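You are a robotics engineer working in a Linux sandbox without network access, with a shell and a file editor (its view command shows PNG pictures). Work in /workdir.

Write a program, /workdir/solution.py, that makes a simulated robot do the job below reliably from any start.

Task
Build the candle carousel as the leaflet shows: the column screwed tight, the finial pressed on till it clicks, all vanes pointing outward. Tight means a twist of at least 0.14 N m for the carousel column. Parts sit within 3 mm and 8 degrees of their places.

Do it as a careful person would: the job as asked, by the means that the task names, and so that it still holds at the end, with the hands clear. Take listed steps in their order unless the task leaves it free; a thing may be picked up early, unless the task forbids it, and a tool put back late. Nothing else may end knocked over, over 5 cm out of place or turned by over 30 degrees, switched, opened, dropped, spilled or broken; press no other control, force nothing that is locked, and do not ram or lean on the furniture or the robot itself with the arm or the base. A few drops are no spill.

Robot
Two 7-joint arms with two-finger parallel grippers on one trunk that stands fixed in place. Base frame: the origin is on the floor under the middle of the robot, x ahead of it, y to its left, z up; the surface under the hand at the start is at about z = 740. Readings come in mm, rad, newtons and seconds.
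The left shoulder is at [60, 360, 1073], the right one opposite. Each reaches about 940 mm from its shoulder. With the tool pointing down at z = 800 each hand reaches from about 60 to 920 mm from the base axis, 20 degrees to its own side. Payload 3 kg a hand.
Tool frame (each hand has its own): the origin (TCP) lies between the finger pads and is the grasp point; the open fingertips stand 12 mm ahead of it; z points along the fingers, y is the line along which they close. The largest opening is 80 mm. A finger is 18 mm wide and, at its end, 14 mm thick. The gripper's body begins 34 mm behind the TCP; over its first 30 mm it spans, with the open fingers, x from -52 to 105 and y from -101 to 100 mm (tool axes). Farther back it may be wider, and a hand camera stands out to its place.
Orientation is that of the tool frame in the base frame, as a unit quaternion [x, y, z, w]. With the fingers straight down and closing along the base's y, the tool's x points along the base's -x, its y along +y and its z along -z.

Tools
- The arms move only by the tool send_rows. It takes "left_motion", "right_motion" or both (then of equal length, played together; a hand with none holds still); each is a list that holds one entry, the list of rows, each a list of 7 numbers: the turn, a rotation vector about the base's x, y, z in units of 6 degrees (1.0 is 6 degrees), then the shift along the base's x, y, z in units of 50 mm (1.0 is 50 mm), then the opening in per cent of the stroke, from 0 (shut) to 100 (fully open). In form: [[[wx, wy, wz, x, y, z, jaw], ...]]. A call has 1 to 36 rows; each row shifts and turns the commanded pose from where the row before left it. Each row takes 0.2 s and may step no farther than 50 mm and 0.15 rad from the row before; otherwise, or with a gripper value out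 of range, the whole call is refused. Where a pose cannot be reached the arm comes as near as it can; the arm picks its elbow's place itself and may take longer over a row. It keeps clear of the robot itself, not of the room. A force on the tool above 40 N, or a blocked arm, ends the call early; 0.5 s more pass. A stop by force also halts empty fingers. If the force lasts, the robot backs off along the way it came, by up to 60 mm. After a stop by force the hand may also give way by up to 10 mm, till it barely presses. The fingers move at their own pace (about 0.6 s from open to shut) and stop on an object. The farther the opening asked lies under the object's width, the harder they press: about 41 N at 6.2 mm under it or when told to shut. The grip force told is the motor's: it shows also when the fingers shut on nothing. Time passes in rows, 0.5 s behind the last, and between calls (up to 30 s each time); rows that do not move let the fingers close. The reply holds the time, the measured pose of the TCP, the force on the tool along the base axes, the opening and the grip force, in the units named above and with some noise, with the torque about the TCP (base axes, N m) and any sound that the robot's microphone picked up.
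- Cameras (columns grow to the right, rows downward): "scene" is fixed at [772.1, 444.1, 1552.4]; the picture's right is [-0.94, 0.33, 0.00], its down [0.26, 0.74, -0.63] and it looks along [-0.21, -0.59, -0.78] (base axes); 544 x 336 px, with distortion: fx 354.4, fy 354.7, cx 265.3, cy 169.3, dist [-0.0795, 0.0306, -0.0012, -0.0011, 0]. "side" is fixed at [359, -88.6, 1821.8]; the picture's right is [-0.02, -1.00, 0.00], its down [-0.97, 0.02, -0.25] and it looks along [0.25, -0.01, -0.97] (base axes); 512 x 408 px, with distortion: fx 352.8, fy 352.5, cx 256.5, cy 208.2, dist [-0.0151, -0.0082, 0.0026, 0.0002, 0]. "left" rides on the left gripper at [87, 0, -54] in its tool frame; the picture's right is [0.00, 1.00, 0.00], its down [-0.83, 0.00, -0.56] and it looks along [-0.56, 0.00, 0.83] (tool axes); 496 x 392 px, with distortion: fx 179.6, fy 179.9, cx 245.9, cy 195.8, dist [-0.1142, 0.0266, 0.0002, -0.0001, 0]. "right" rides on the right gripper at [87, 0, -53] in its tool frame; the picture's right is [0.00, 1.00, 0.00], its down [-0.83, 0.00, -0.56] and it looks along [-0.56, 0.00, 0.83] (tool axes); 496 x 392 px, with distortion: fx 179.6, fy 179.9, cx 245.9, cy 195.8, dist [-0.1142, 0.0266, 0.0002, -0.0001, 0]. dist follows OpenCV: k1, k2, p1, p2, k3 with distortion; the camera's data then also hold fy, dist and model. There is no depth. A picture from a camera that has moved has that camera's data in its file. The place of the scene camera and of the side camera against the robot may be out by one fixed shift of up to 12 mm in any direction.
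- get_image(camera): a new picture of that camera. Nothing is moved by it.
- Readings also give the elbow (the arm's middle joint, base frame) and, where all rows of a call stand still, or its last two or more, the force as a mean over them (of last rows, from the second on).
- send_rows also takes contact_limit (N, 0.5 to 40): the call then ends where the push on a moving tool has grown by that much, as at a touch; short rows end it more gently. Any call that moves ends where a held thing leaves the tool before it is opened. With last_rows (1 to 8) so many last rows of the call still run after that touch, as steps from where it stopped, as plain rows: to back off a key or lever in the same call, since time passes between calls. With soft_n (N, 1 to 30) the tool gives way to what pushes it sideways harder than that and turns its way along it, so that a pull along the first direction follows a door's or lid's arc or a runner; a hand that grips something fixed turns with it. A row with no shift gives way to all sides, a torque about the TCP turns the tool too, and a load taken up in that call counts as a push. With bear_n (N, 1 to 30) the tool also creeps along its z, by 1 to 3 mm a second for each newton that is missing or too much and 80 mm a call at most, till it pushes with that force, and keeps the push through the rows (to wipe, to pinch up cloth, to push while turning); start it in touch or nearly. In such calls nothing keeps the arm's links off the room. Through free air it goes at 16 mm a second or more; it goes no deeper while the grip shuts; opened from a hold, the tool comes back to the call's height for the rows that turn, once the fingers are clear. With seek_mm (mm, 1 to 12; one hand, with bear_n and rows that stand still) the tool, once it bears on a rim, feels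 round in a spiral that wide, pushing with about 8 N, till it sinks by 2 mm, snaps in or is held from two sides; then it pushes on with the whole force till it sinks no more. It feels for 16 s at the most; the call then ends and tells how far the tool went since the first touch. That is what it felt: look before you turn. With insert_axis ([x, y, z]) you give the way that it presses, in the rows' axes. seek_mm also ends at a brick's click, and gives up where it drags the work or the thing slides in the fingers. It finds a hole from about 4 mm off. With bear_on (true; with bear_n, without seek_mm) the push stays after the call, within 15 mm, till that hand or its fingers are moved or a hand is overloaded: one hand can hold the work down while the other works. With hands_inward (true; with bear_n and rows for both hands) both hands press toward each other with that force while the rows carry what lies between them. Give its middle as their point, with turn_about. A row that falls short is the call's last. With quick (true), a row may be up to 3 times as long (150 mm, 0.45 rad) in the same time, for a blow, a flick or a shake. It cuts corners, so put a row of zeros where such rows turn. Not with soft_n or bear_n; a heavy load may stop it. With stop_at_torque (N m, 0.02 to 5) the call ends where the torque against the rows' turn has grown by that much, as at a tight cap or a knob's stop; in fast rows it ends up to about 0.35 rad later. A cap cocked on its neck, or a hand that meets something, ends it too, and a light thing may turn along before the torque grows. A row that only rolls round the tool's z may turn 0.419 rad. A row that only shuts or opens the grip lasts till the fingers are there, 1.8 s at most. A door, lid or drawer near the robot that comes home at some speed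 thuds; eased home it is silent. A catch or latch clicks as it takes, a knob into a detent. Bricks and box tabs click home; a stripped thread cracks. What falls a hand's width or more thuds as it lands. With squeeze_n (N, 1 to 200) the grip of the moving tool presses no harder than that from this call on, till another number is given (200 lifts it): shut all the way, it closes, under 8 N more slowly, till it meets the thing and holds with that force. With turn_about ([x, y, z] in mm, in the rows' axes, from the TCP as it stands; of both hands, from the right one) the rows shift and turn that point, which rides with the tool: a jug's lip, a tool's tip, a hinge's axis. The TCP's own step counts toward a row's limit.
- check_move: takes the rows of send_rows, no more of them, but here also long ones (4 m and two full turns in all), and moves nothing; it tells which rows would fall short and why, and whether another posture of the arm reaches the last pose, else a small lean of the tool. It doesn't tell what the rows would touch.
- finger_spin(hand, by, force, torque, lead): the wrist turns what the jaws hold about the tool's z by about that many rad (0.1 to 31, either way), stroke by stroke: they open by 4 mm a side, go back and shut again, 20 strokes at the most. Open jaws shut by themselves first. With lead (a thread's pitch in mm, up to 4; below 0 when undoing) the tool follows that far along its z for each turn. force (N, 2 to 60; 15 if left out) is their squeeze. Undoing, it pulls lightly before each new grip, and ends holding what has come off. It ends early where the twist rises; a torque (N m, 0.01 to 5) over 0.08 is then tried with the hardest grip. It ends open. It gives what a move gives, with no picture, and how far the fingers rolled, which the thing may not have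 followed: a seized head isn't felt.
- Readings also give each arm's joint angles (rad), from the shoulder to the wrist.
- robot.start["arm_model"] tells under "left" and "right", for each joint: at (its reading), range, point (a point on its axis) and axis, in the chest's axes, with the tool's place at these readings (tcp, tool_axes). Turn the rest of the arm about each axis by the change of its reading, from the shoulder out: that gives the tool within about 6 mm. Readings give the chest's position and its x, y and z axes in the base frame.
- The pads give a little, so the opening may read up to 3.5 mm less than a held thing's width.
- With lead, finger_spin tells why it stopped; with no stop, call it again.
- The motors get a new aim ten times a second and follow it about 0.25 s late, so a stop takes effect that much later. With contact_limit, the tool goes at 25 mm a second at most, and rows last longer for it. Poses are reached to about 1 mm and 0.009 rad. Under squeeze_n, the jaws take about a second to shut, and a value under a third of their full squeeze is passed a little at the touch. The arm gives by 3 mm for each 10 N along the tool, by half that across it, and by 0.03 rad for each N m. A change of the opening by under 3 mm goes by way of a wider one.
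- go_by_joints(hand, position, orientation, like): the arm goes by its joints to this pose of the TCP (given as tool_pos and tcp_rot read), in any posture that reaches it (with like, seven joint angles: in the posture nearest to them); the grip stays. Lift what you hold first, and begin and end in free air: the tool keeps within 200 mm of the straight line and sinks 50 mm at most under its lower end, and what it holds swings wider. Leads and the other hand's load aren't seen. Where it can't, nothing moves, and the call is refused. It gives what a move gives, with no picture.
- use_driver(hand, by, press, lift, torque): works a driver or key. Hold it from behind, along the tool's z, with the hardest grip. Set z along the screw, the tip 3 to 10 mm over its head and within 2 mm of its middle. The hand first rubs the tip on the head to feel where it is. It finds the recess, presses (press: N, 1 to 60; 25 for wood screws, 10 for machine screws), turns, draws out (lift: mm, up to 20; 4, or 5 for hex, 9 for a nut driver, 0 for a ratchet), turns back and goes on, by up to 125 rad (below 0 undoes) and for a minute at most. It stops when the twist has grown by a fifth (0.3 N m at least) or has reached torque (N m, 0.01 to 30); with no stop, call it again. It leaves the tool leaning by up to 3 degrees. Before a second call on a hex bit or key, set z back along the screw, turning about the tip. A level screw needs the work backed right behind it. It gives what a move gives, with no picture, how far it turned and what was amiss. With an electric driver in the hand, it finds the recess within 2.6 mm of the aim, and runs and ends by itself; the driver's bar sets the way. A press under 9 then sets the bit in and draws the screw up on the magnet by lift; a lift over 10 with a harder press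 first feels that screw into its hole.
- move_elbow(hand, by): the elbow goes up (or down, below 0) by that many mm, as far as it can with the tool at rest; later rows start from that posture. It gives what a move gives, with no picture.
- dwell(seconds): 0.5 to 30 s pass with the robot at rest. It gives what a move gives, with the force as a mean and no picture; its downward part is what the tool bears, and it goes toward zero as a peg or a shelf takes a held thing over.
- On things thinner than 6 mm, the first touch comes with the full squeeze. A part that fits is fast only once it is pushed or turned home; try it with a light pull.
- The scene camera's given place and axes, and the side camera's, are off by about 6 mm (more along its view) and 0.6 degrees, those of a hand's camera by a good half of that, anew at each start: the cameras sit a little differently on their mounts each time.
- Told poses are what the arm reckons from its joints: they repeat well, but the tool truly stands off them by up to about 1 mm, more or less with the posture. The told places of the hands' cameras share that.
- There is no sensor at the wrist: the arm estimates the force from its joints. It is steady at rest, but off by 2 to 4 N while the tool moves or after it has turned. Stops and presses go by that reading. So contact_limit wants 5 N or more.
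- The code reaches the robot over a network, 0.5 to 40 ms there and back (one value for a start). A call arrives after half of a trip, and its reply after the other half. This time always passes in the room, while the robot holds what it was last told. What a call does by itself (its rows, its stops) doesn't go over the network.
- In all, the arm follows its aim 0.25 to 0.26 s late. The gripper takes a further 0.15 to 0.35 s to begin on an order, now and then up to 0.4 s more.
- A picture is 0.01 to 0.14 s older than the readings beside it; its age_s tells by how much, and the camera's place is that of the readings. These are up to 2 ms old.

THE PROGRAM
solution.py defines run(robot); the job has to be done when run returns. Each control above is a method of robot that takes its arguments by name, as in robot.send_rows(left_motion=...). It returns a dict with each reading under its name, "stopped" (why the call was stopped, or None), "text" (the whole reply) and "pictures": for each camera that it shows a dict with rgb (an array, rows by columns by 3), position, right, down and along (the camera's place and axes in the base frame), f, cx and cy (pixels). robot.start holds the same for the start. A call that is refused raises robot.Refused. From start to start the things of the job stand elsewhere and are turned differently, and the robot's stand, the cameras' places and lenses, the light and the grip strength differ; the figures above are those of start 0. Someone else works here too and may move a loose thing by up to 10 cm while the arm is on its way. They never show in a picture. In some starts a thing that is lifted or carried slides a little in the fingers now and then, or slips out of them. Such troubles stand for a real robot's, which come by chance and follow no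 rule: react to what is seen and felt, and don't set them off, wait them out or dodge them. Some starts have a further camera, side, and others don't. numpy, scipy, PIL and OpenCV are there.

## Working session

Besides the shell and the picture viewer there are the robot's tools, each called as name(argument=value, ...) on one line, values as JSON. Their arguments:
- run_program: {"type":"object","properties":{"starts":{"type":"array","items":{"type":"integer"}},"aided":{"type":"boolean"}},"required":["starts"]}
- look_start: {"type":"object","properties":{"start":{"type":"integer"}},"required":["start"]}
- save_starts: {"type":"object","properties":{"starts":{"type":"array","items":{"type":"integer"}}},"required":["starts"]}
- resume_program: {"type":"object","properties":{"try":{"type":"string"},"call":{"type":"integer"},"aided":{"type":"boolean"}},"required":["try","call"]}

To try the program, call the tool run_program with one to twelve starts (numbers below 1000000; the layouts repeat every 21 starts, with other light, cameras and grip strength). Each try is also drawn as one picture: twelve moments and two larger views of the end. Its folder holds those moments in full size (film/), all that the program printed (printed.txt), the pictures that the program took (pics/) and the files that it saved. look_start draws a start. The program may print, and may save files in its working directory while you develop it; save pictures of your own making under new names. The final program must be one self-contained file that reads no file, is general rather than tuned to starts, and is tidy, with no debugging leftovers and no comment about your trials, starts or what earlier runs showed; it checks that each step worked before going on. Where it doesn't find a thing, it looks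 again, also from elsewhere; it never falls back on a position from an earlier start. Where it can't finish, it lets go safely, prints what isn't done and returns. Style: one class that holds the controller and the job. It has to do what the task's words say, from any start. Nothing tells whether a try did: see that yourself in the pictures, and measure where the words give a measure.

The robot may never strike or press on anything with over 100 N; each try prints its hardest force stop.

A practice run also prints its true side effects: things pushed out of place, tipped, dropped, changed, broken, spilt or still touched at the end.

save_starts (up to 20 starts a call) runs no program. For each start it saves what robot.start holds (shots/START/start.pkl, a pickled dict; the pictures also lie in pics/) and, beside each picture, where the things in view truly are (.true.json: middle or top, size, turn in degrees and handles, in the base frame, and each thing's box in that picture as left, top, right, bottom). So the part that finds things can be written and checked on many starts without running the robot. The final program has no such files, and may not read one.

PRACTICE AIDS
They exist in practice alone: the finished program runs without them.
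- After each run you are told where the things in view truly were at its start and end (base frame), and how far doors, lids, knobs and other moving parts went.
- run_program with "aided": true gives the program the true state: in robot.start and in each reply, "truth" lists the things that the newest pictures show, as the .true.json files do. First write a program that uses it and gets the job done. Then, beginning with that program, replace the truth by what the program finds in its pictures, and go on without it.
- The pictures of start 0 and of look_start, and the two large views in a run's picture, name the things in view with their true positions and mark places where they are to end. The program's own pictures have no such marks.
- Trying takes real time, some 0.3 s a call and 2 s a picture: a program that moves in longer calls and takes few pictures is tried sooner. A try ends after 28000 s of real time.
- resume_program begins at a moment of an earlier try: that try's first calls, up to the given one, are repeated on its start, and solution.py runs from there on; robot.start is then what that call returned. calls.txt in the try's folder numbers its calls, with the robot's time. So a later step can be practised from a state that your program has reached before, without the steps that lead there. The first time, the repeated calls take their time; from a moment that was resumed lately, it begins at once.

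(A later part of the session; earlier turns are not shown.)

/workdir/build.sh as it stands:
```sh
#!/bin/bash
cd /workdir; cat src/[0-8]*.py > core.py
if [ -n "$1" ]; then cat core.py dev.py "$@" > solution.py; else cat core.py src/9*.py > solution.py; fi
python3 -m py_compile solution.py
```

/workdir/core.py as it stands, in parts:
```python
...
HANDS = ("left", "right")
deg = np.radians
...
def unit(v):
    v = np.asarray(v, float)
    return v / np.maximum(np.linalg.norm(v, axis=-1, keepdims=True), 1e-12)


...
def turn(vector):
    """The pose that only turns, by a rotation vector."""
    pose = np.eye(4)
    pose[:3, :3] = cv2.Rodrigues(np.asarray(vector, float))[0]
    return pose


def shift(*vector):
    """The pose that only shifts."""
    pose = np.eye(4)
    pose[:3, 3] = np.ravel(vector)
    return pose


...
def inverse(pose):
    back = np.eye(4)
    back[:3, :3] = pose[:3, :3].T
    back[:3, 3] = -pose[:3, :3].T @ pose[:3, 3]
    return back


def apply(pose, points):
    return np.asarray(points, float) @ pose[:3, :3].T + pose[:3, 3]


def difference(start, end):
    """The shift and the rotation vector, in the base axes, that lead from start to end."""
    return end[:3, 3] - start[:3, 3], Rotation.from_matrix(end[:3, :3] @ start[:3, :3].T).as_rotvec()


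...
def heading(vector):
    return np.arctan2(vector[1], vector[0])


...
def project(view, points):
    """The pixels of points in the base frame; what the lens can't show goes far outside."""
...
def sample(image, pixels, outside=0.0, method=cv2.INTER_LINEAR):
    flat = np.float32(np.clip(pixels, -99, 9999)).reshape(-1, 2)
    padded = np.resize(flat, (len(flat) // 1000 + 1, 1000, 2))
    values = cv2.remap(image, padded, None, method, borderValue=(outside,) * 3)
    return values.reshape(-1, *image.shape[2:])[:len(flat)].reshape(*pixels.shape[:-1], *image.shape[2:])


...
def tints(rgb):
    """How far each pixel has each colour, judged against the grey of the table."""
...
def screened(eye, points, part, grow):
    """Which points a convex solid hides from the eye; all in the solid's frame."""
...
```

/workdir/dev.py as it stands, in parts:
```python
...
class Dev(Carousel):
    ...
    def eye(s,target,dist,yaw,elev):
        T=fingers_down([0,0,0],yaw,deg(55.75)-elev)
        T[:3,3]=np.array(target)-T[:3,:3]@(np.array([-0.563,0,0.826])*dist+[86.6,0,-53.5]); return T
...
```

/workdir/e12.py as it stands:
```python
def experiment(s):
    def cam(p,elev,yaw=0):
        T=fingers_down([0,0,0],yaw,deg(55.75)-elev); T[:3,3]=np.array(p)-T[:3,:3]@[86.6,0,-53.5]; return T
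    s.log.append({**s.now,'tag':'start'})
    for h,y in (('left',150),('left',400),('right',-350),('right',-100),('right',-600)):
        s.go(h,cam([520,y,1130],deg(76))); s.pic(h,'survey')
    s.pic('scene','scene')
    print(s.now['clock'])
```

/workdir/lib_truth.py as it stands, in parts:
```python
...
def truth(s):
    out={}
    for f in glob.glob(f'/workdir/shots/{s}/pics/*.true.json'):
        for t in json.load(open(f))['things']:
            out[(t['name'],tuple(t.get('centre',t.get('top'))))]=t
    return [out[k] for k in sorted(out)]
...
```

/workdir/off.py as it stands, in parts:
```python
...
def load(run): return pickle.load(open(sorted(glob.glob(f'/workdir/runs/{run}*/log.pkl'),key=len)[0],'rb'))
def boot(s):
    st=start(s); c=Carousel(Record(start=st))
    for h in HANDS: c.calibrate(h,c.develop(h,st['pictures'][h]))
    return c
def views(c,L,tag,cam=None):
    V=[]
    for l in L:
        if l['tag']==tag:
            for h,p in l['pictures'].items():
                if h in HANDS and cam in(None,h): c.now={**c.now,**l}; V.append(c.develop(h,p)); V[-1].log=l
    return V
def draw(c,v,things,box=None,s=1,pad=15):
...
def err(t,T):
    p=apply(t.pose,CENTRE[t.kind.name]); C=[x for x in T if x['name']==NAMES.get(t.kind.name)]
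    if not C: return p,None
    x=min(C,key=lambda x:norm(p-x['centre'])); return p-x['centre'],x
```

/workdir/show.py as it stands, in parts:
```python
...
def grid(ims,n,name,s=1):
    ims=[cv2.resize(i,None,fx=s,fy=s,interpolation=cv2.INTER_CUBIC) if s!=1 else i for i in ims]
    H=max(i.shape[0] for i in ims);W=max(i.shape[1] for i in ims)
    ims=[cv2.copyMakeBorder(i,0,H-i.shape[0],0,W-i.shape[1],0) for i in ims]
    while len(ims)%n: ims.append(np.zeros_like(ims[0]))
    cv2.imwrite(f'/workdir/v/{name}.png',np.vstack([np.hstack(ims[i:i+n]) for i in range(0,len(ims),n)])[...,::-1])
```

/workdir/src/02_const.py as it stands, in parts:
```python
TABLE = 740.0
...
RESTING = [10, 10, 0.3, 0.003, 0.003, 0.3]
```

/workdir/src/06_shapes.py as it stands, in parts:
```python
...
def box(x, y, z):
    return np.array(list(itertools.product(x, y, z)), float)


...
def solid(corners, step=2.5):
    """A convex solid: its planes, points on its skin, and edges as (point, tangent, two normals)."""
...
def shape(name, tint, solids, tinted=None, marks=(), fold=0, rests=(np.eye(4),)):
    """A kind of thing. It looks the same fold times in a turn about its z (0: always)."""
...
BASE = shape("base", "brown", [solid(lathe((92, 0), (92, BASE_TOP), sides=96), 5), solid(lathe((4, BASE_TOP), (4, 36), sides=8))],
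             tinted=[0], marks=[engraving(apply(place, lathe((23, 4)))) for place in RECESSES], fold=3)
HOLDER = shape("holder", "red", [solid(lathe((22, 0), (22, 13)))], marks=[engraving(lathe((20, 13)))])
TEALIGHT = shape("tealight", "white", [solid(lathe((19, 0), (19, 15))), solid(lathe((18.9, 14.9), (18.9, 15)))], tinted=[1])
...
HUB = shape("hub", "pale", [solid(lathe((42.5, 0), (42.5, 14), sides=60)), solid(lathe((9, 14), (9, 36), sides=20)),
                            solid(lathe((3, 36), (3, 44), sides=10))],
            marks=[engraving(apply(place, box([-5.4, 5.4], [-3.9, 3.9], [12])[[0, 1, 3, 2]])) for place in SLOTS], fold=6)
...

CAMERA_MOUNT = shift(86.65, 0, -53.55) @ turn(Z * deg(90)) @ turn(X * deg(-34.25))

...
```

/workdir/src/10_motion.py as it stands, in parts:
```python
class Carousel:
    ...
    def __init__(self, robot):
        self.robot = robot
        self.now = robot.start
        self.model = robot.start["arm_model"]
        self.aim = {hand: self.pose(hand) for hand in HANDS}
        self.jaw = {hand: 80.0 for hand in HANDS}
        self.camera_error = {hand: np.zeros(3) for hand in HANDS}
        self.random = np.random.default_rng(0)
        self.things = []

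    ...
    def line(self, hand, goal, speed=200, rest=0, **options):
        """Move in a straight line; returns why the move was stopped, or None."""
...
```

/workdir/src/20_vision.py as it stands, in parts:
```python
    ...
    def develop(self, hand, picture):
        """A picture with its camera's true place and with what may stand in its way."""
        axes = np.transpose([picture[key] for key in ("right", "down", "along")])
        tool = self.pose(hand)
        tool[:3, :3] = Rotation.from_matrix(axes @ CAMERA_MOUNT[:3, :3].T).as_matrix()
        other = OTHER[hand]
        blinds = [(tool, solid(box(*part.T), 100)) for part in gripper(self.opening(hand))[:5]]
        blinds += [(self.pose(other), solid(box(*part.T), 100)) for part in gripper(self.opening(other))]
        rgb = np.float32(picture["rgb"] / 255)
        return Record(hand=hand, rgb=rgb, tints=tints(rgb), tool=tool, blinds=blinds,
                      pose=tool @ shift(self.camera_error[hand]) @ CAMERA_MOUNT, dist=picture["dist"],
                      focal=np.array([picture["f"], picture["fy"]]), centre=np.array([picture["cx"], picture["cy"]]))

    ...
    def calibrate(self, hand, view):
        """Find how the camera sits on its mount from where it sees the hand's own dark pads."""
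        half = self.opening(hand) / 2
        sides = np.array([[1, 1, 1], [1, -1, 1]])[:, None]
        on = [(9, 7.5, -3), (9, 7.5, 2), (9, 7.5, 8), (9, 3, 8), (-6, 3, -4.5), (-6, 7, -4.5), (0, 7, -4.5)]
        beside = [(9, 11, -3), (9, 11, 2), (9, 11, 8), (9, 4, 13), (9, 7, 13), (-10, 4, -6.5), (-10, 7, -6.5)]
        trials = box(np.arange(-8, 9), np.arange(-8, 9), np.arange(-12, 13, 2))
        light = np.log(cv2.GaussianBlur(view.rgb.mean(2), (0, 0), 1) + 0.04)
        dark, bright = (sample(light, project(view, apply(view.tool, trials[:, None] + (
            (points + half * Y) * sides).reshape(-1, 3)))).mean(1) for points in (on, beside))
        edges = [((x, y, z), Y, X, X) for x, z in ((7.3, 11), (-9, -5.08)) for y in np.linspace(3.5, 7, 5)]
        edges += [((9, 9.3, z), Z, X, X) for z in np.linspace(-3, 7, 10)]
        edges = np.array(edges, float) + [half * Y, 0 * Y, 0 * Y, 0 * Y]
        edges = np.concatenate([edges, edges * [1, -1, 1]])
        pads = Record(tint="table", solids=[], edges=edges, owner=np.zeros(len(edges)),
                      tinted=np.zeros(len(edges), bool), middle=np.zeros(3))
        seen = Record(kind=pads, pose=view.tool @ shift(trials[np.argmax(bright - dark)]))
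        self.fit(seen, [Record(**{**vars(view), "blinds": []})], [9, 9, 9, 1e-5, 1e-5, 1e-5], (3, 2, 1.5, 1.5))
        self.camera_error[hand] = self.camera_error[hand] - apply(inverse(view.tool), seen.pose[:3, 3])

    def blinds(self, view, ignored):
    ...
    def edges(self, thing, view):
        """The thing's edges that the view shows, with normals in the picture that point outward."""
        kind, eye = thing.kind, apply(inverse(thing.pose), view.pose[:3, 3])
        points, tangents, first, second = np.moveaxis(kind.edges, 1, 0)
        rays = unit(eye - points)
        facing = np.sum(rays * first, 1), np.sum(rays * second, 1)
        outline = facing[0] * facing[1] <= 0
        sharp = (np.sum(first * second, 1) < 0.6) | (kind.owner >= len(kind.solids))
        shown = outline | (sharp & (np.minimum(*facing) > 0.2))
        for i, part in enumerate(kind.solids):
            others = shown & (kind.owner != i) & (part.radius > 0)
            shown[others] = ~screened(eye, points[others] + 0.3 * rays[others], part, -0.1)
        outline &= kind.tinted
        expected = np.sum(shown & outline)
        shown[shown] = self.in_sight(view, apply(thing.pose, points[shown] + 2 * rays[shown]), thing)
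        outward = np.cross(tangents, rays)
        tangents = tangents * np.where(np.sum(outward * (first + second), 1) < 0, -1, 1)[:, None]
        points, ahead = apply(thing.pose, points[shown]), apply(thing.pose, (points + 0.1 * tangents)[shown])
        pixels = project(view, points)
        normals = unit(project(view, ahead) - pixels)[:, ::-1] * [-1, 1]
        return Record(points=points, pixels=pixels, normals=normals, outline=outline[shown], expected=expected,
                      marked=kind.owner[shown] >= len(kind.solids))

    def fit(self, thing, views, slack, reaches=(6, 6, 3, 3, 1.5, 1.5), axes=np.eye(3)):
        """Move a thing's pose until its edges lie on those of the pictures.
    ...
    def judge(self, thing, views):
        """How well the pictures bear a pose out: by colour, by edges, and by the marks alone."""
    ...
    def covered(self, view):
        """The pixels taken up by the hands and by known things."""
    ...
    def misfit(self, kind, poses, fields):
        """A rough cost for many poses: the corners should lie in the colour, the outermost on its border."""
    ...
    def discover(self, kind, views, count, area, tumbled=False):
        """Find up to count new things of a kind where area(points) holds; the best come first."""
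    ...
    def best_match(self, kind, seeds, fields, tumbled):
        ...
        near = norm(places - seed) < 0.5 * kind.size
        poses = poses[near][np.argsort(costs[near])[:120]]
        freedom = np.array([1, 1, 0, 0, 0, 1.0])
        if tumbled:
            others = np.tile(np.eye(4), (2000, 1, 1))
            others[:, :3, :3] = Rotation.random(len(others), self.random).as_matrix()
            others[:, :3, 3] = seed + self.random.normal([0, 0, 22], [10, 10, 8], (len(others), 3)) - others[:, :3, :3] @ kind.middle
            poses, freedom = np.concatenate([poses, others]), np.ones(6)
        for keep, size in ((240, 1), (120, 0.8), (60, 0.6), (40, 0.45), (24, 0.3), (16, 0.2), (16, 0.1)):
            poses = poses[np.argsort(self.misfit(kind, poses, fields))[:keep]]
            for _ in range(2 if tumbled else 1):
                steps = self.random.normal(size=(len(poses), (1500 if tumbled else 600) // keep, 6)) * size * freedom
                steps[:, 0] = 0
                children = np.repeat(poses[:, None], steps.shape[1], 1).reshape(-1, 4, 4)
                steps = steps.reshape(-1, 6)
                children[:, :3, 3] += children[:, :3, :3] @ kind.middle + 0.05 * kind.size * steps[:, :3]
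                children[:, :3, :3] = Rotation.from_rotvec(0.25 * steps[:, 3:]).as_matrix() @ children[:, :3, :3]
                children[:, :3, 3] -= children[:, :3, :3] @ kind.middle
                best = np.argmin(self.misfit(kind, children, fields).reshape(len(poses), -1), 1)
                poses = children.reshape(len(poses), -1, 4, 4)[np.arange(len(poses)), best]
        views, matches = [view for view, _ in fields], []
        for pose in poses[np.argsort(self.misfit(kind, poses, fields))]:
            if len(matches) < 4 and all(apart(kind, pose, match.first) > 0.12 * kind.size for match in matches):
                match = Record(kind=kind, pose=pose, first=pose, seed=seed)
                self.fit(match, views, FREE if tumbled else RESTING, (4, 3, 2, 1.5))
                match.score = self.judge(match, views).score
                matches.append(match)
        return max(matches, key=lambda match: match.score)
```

View /workdir/v/a.png

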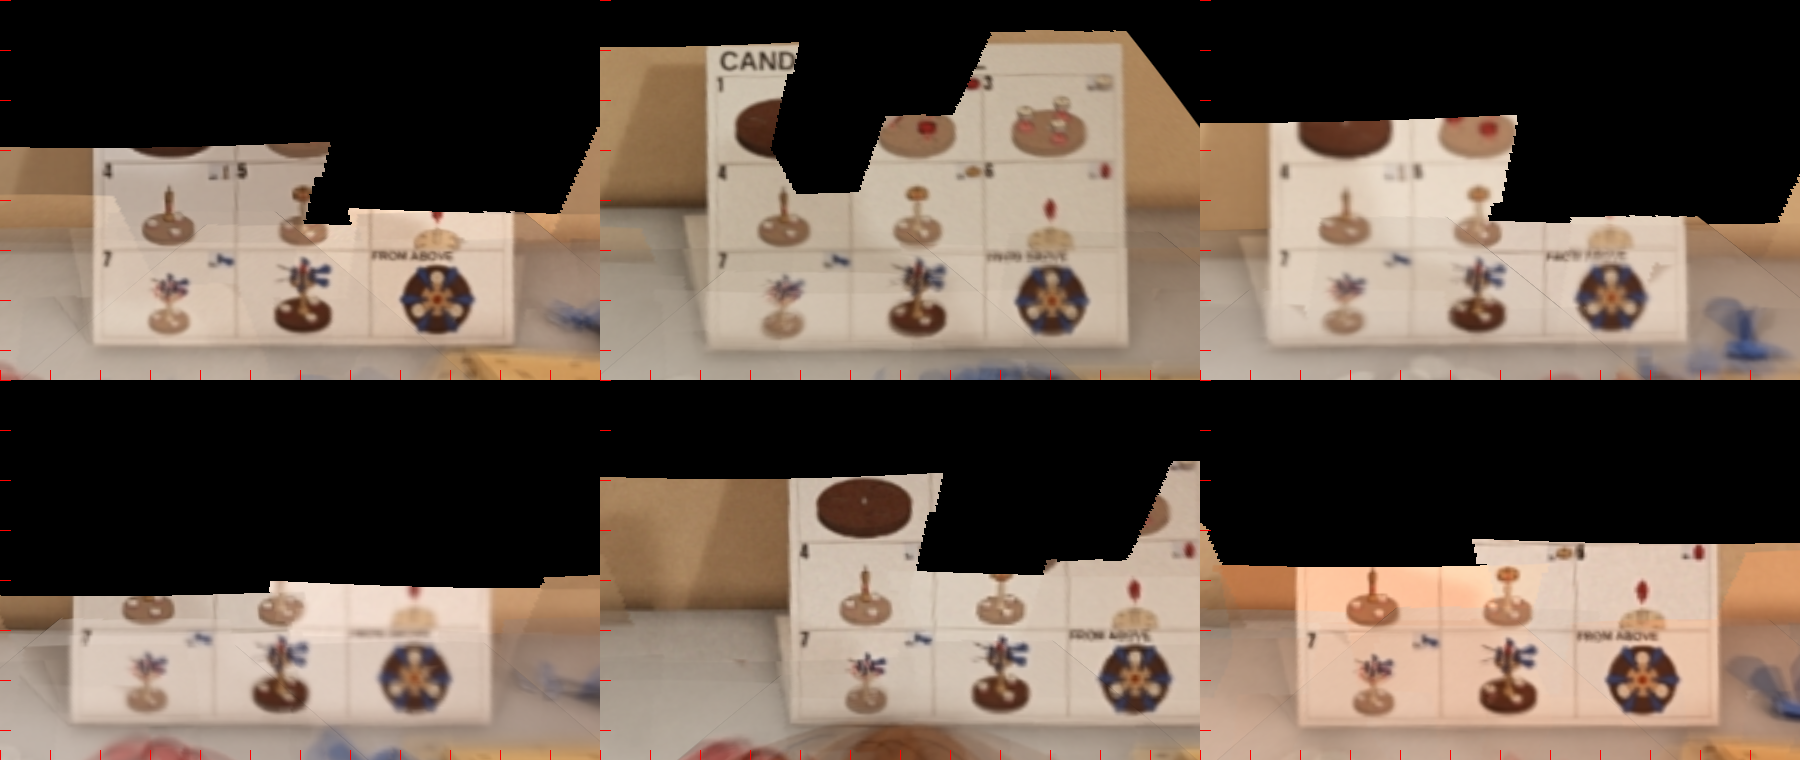

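```bash
cd /workdir
python3 - <<'EOF'
p='/workdir/src/06_shapes.py'; s=open(p).read()
s=s.replace('''CAMERA_MOUNT =''','''SHEET = shift(0, 0, 4) @ turn(Y * deg(-60))
LEAFLET = shape("leaflet", "white", [solid(np.vstack([apply(SHEET, box([0, 302], [-211, 211], [0])),
                                                      box([-2, 220], [-211, 211], [0])]), 8)], fold=1)
PRINTS = apply(SHEET, box([29, 116, 214], [-133, 0, 135], [0]))

CAMERA_MOUNT =''')
open(p,'w').write(s)
p='/workdir/src/20_vision.py'; s=open(p).read()
s=s.replace('''            others = shown & (kind.owner != i) & (part.radius > 0)
            shown[others] = ~screened(eye, points[others] + 0.3 * rays[others], part, -0.1)
        outline &= kind.tinted
''','''            others = shown & (kind.owner != i)
            shown[others] = ~screened(eye, points[others] + 0.3 * rays[others], part, -0.1)
            if i in kind.owner[kind.tinted]:
                outline[others] &= ~screened(eye, points[others] - 200 * rays[others], part, -0.1)
        outline &= kind.tinted
''')
s=s.replace("pose=tool @ shift(self.camera_error[hand]) @ CAMERA_MOUNT,","pose=tool @ self.mount[hand],")
s=s.replace("        self.camera_error[hand] = self.camera_error[hand] - apply(inverse(view.tool), seen.pose[:3, 3])\n",
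'''        self.mount[hand] = shift(-apply(inverse(view.tool), seen.pose[:3, 3])) @ self.mount[hand]

    def square_cameras(self, views, things):
        """Turn each camera about its pads until all views agree on where the things stand."""
        slopes, errors = [np.eye(6) * 60], [np.zeros(6)]
        for thing in things:
            pose, rows = thing.pose, []
            for view in views:
                self.fit(thing, [view], RESTING, (4, 2, 1.5))
                middle = apply(thing.pose, thing.kind.middle)
                ray = middle - view.pose[:3, 3]
                if self.judge(thing, [view]).score > 0.6 and unit(ray)[2] < -0.6:
                    swing = np.cross(view.tool[:3, :3].T, middle - view.tool[:3, 3])
                    swing = (swing - swing[:, 2:] * ray / ray[2])[:, :2].T
                    rows.append(np.c_[swing * (view.hand == "left"), swing * (view.hand == "right"), -middle[:2]])
                thing.pose = pose
            if rows:
                rows = np.vstack(rows - np.mean(rows, axis=0))
                slopes.append(rows[:, :6])
                errors.append(rows[:, 6])
        slopes, errors = np.vstack(slopes), np.concatenate(errors)
        turns = least_squares(lambda x: slopes @ x / 400 - errors, np.zeros(6), loss="soft_l1", f_scale=0.5).x / 400
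        for hand, rotation in zip(HANDS, turns.reshape(2, 3)):
            self.mount[hand] = turn(rotation) @ self.mount[hand]
        for view in views:
            view.pose = view.tool @ self.mount[view.hand]
''')
a=s.index('        for keep, size in ((240'); b=s.index('        views, matches =')
s=s[:a]+'''        poses = self.climb(lambda trials: self.misfit(kind, trials, fields), poses, kind.middle,
                           freedom * np.repeat([0.05 * kind.size, 0.25], 3), 2 if tumbled else 1)
'''+s[b:]
s=s.replace("for pose in poses[np.argsort(self.misfit(kind, poses, fields))]:","for pose in poses:")
s+='''    def climb(self, cost, poses, pivot, stride, effort):
        """Lower the cost of poses by ever smaller chance steps, dropping the worse ones; the best come first."""
        for keep, size in ((240, 1), (120, 0.8), (60, 0.6), (40, 0.45), (24, 0.3), (16, 0.2), (16, 0.1)):
            poses = poses[np.argsort(cost(poses))[:keep]]
            for _ in range(effort):
                steps = self.random.normal(size=(len(poses), 720 * effort // keep, 6)) * size * stride
                steps[:, 0] = 0
                trials, steps = np.repeat(poses, steps.shape[1], 0), steps.reshape(-1, 6)
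                trials[:, :3, 3] += trials[:, :3, :3] @ pivot + steps[:, :3]
                trials[:, :3, :3] = Rotation.from_rotvec(steps[:, 3:]).as_matrix() @ trials[:, :3, :3]
                trials[:, :3, 3] -= trials[:, :3, :3] @ pivot
                best = np.argmin(cost(trials).reshape(len(poses), -1), 1)
                poses = trials.reshape(len(poses), -1, 4, 4)[np.arange(len(poses)), best]
        return poses[np.argsort(cost(poses))]

    def find_leaflet(self, views):
        """Find the standing leaflet by its three rows of three pictures on blank paper."""
        layers = [np.dstack([np.log(cv2.GaussianBlur(view.rgb.min(2), (0, 0), 1.5) + 0.04), np.float32(~self.covered(view))])
                  for view in views]
        pattern = PRINTS[:, None] + np.outer([0, -12, 12, -56, 56], Y)

        def cost(poses):
            points = np.einsum("nij,pkj->npki", poses[:, :3, :3], pattern) + poses[:, None, None, :3, 3]
            total, count = 0, 0
            for view, layer in zip(views, layers):
                light, seen = np.moveaxis(sample(layer, project(view, points)), -1, 0)
                contrast = np.tanh(2 * (light[..., 3:].min(2) - light[..., :3].mean(2)))
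                total, count = total + np.sum(contrast * seen.min(2), 1), count + np.sum(seen.min(2), 1)
            return -total / (count + 8)

        poses = np.array([shift(x, y, TABLE) @ turn(Z * yaw) for x, y, yaw in
                          box(np.arange(600, 1050, 18), np.arange(-600, 400, 18), deg([-12, 0, 12]))])
        pose = self.climb(cost, poses, np.zeros(3), [10, 10, 0, 0, 0, 0.06], 1)[0]
        return Record(kind=LEAFLET, pose=pose, score=-cost(pose[None])[0])

'''
open(p,'w').write(s)
p='/workdir/src/10_motion.py'; s=open(p).read()
s=s.replace("self.camera_error = {hand: np.zeros(3) for hand in HANDS}","self.mount = {hand: CAMERA_MOUNT for hand in HANDS}")
open(p,'w').write(s)
EOF
cat > t3.py <<'EOF'
from off import *
ims=[]
for s in range(11):
    c=boot(s); L=load('016_start%d'%s); V=views(c,L,'survey')+views(c,L,'start'); t0=time.time(); t=c.find_leaflet(V); 
    T=truth(s); c.things.append(t)
    area=lambda p:(p[...,0]>290)&(p[...,0]<980)&(p[...,1]>-760)&(p[...,1]<330)
    F=sum([c.discover(k,V[:5],n,area) for k,n in((BASE,1),(HUB,1),(HOLDER,3),(TEALIGHT,3))],[])
    e0=np.array([err(f,T)[0][:2] for f in F]); s0=np.mean([f.score for f in F])
    c.square_cameras(V,F)
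    for f in F: c.fit(f,V[:5],RESTING)
    e1=np.array([err(f,T)[0][:2] for f in F]); s1=np.mean([c.judge(f,V[:5]).score for f in F])
    print(s,t.pose[:2,3],'yaw %.1f'%np.degrees(heading(t.pose[:3,0])),'%.2f'%t.score,len(F),np.median(e0,0),np.median(e1,0),'%.2f %.2f'%(s0,s1),[np.degrees(difference(CAMERA_MOUNT,c.mount[h])[1]) for h in HANDS])
    if s in(0,2,4,5,8,9):
        G=box(np.arange(1250,150,-4.),np.arange(700,-950,-4.),[740]).reshape(275,-1,3)
        A=np.array([sample(np.dstack([v.tints['table'],np.float32(~c.covered(v))]),project(v,G)) for v in V])
        m=(A[...,0]*A[...,1]).sum(0)/(A[...,1].sum(0)+1e-6)
        im=np.uint8(np.dstack([m,m,np.where(A[...,1].sum(0)>0,m,.5)])*255)
        for x in range(200,1250,100): cv2.line(im,(0,(1250-x)//4),(8,(1250-x)//4),(255,0,0))
        ims+=[im,draw(c,V[3],c.things,s=.83)]
grid(ims,4,'a',1.15)
EOF
./build.sh e12.py; python3 t3.py
```

```text
0 [ 775.55 -154.15] yaw -0.8 0.50 7 [-1.9  -2.67] [ 0.68 -1.86] 0.90 0.92 [array([-0.01, -0.27, -0.18]), array([-0.1 , -0.58, -0.13])]
1 [ 827.24 -166.23] yaw 0.9 0.55 8 [-1.86 -0.33] [-2.51  0.04] 0.76 0.91 [array([-0.1 ,  0.54,  0.08]), array([-0.05,  0.05,  0.05])]
2 [ 867.26 -182.29] yaw 0.4 0.49 7 [-3.7  -1.42] [-1.04 -1.58] 0.74 0.87 [array([ 0.06, -0.01, -0.41]), array([-0.12, -0.3 ,  0.38])]
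3 [ 776.58 -149.65] yaw -0.7 0.54 7 [-1.14 -2.13] [-0.07  0.07] 0.73 0.88 [array([-0.64, -0.35, -0.05]), array([-0.09, -0.24, -0.15])]
4 [ 872.59 -206.62] yaw -0.8 0.51 8 [-1.72 -0.26] [-0.94 -0.51] 0.76 0.83 [array([ 0.03, -0.21, -0.14]), array([ 0.16, -0.12, -0.17])]
5 [ 823.61 -249.49] yaw -0.4 0.45 8 [-2.47  0.83] [-0.11 -1.02] 0.75 0.86 [array([ 0.25, -0.21, -0.26]), array([ 0.16, -0.13,  0.35])]
6 [ 821.58 -145.92] yaw -0.3 0.50 8 [-2.11 -0.6 ] [-1.81 -0.13] 0.68 0.88 [array([0.05, 0.47, 0.05]), array([-0.21, -0.01,  0.23])]
7 [ 824.9  -252.73] yaw -0.2 0.47 7 [-1.   -0.96] [-1.57 -1.14] 0.81 0.84 [array([ 0.12,  0.4 , -0.33]), array([ 0.08, -0.07, -0.25])]
8 [ 876.19 -151.71] yaw -1.1 0.55 8 [ 0.91 -1.68] [-0.43 -0.96] 0.66 0.87 [array([-0.22,  0.07,  0.08]), array([ 0.4 ,  0.04, -0.33])]
9 [ 779.3  -158.13] yaw -0.9 0.57 8 [-0.75 -3.5 ] [-2.1  -0.84] 0.84 0.93 [array([-0.23,  0.2 , -0.22]), array([-0.42,  0.4 ,  0.02])]
10 [ 778.48 -195.22] yaw -1.2 0.55 8 [ 0.68 -2.79] [ 1.52 -0.49] 0.66 0.76 [array([ 0.28, -0.4 , -0.16]), array([-0.49,  0.03, -0.24])]
```

View /workdir/v/a.png

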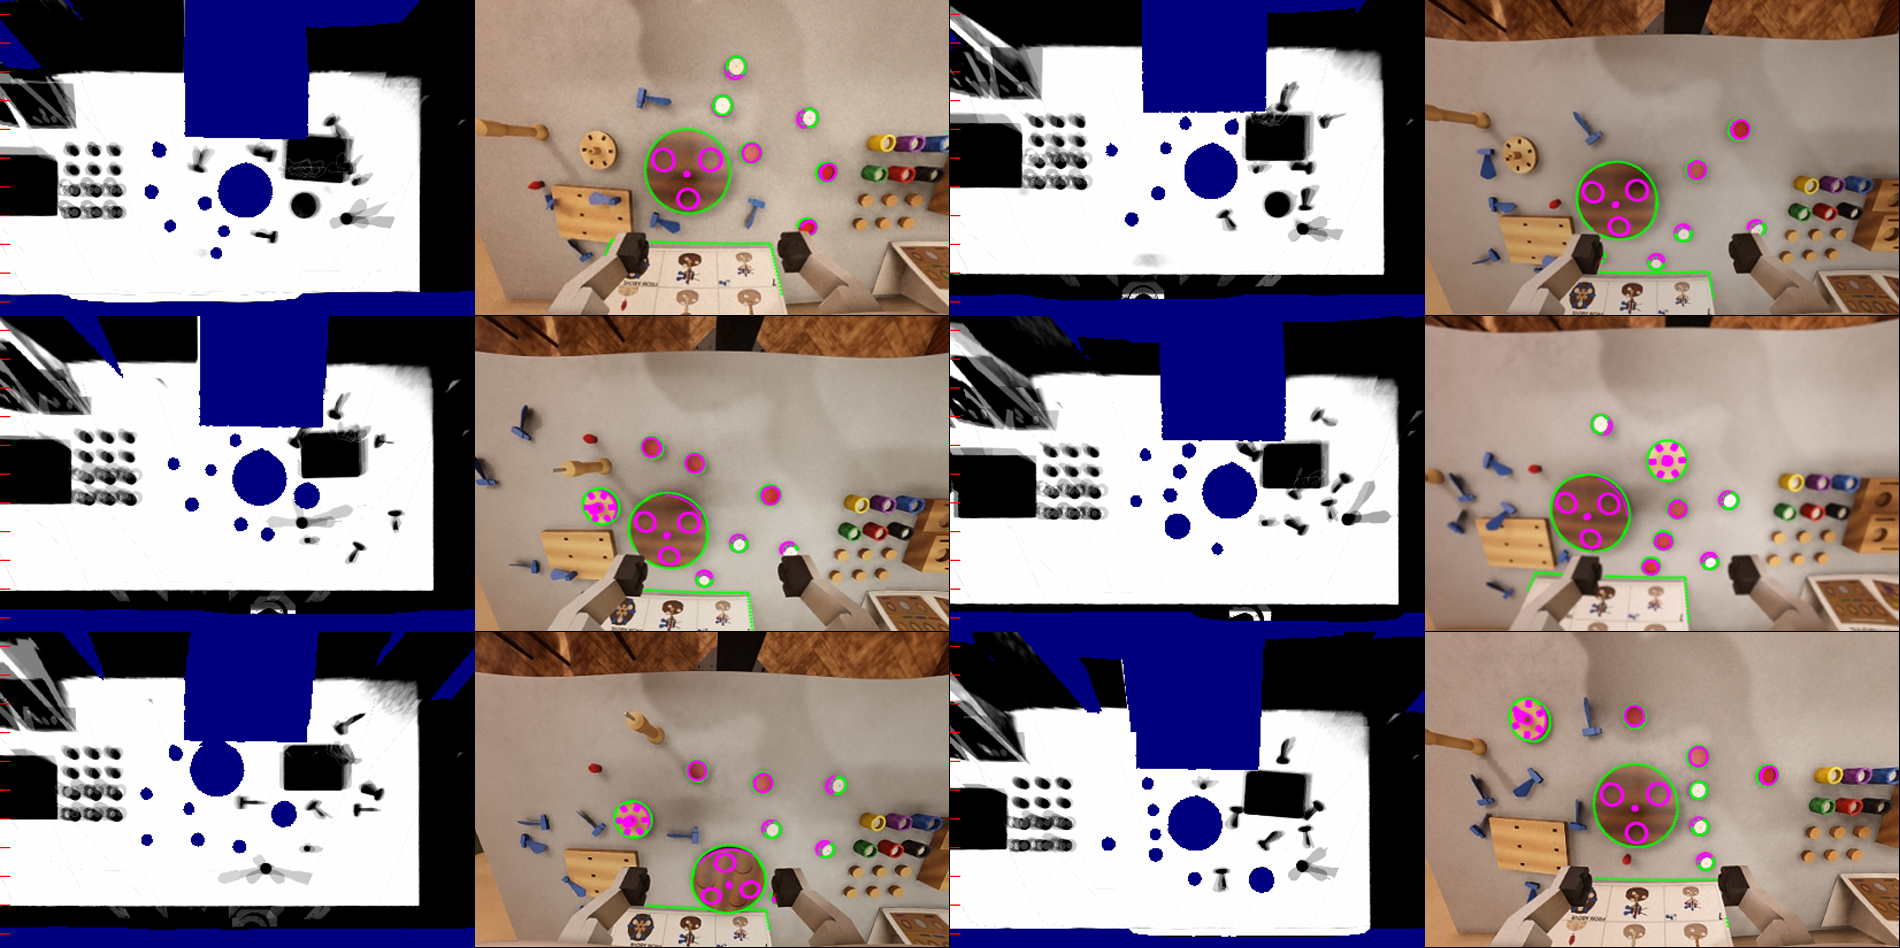

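```bash
cd /workdir && ls && wc -l src/*
```

```text
__pycache__
build.sh
c1.py
cal.pkl
core.py
dev.py
e1.py
e10.py
e11.py
e12.py
e2.py
e3.py
e4.py
e5.py
e6.py
e7.py
e8.py
e9.py
lib_truth.py
m1.py
m2.py
m3.py
m4.py
m5.py
m6.py
m7.py
m8.py
mont.py
off.py
pics
runs
shots
show.py
solution.py
src
start0
t1.py
t2.py
t3.py
v
vlib.py
xh.py
xlib.py
   17 src/00_head.py
   10 src/02_const.py
   65 src/05_math.py
  118 src/06_shapes.py
   87 src/07_optics.py
  121 src/10_motion.py
  271 src/20_vision.py
  689 total
```

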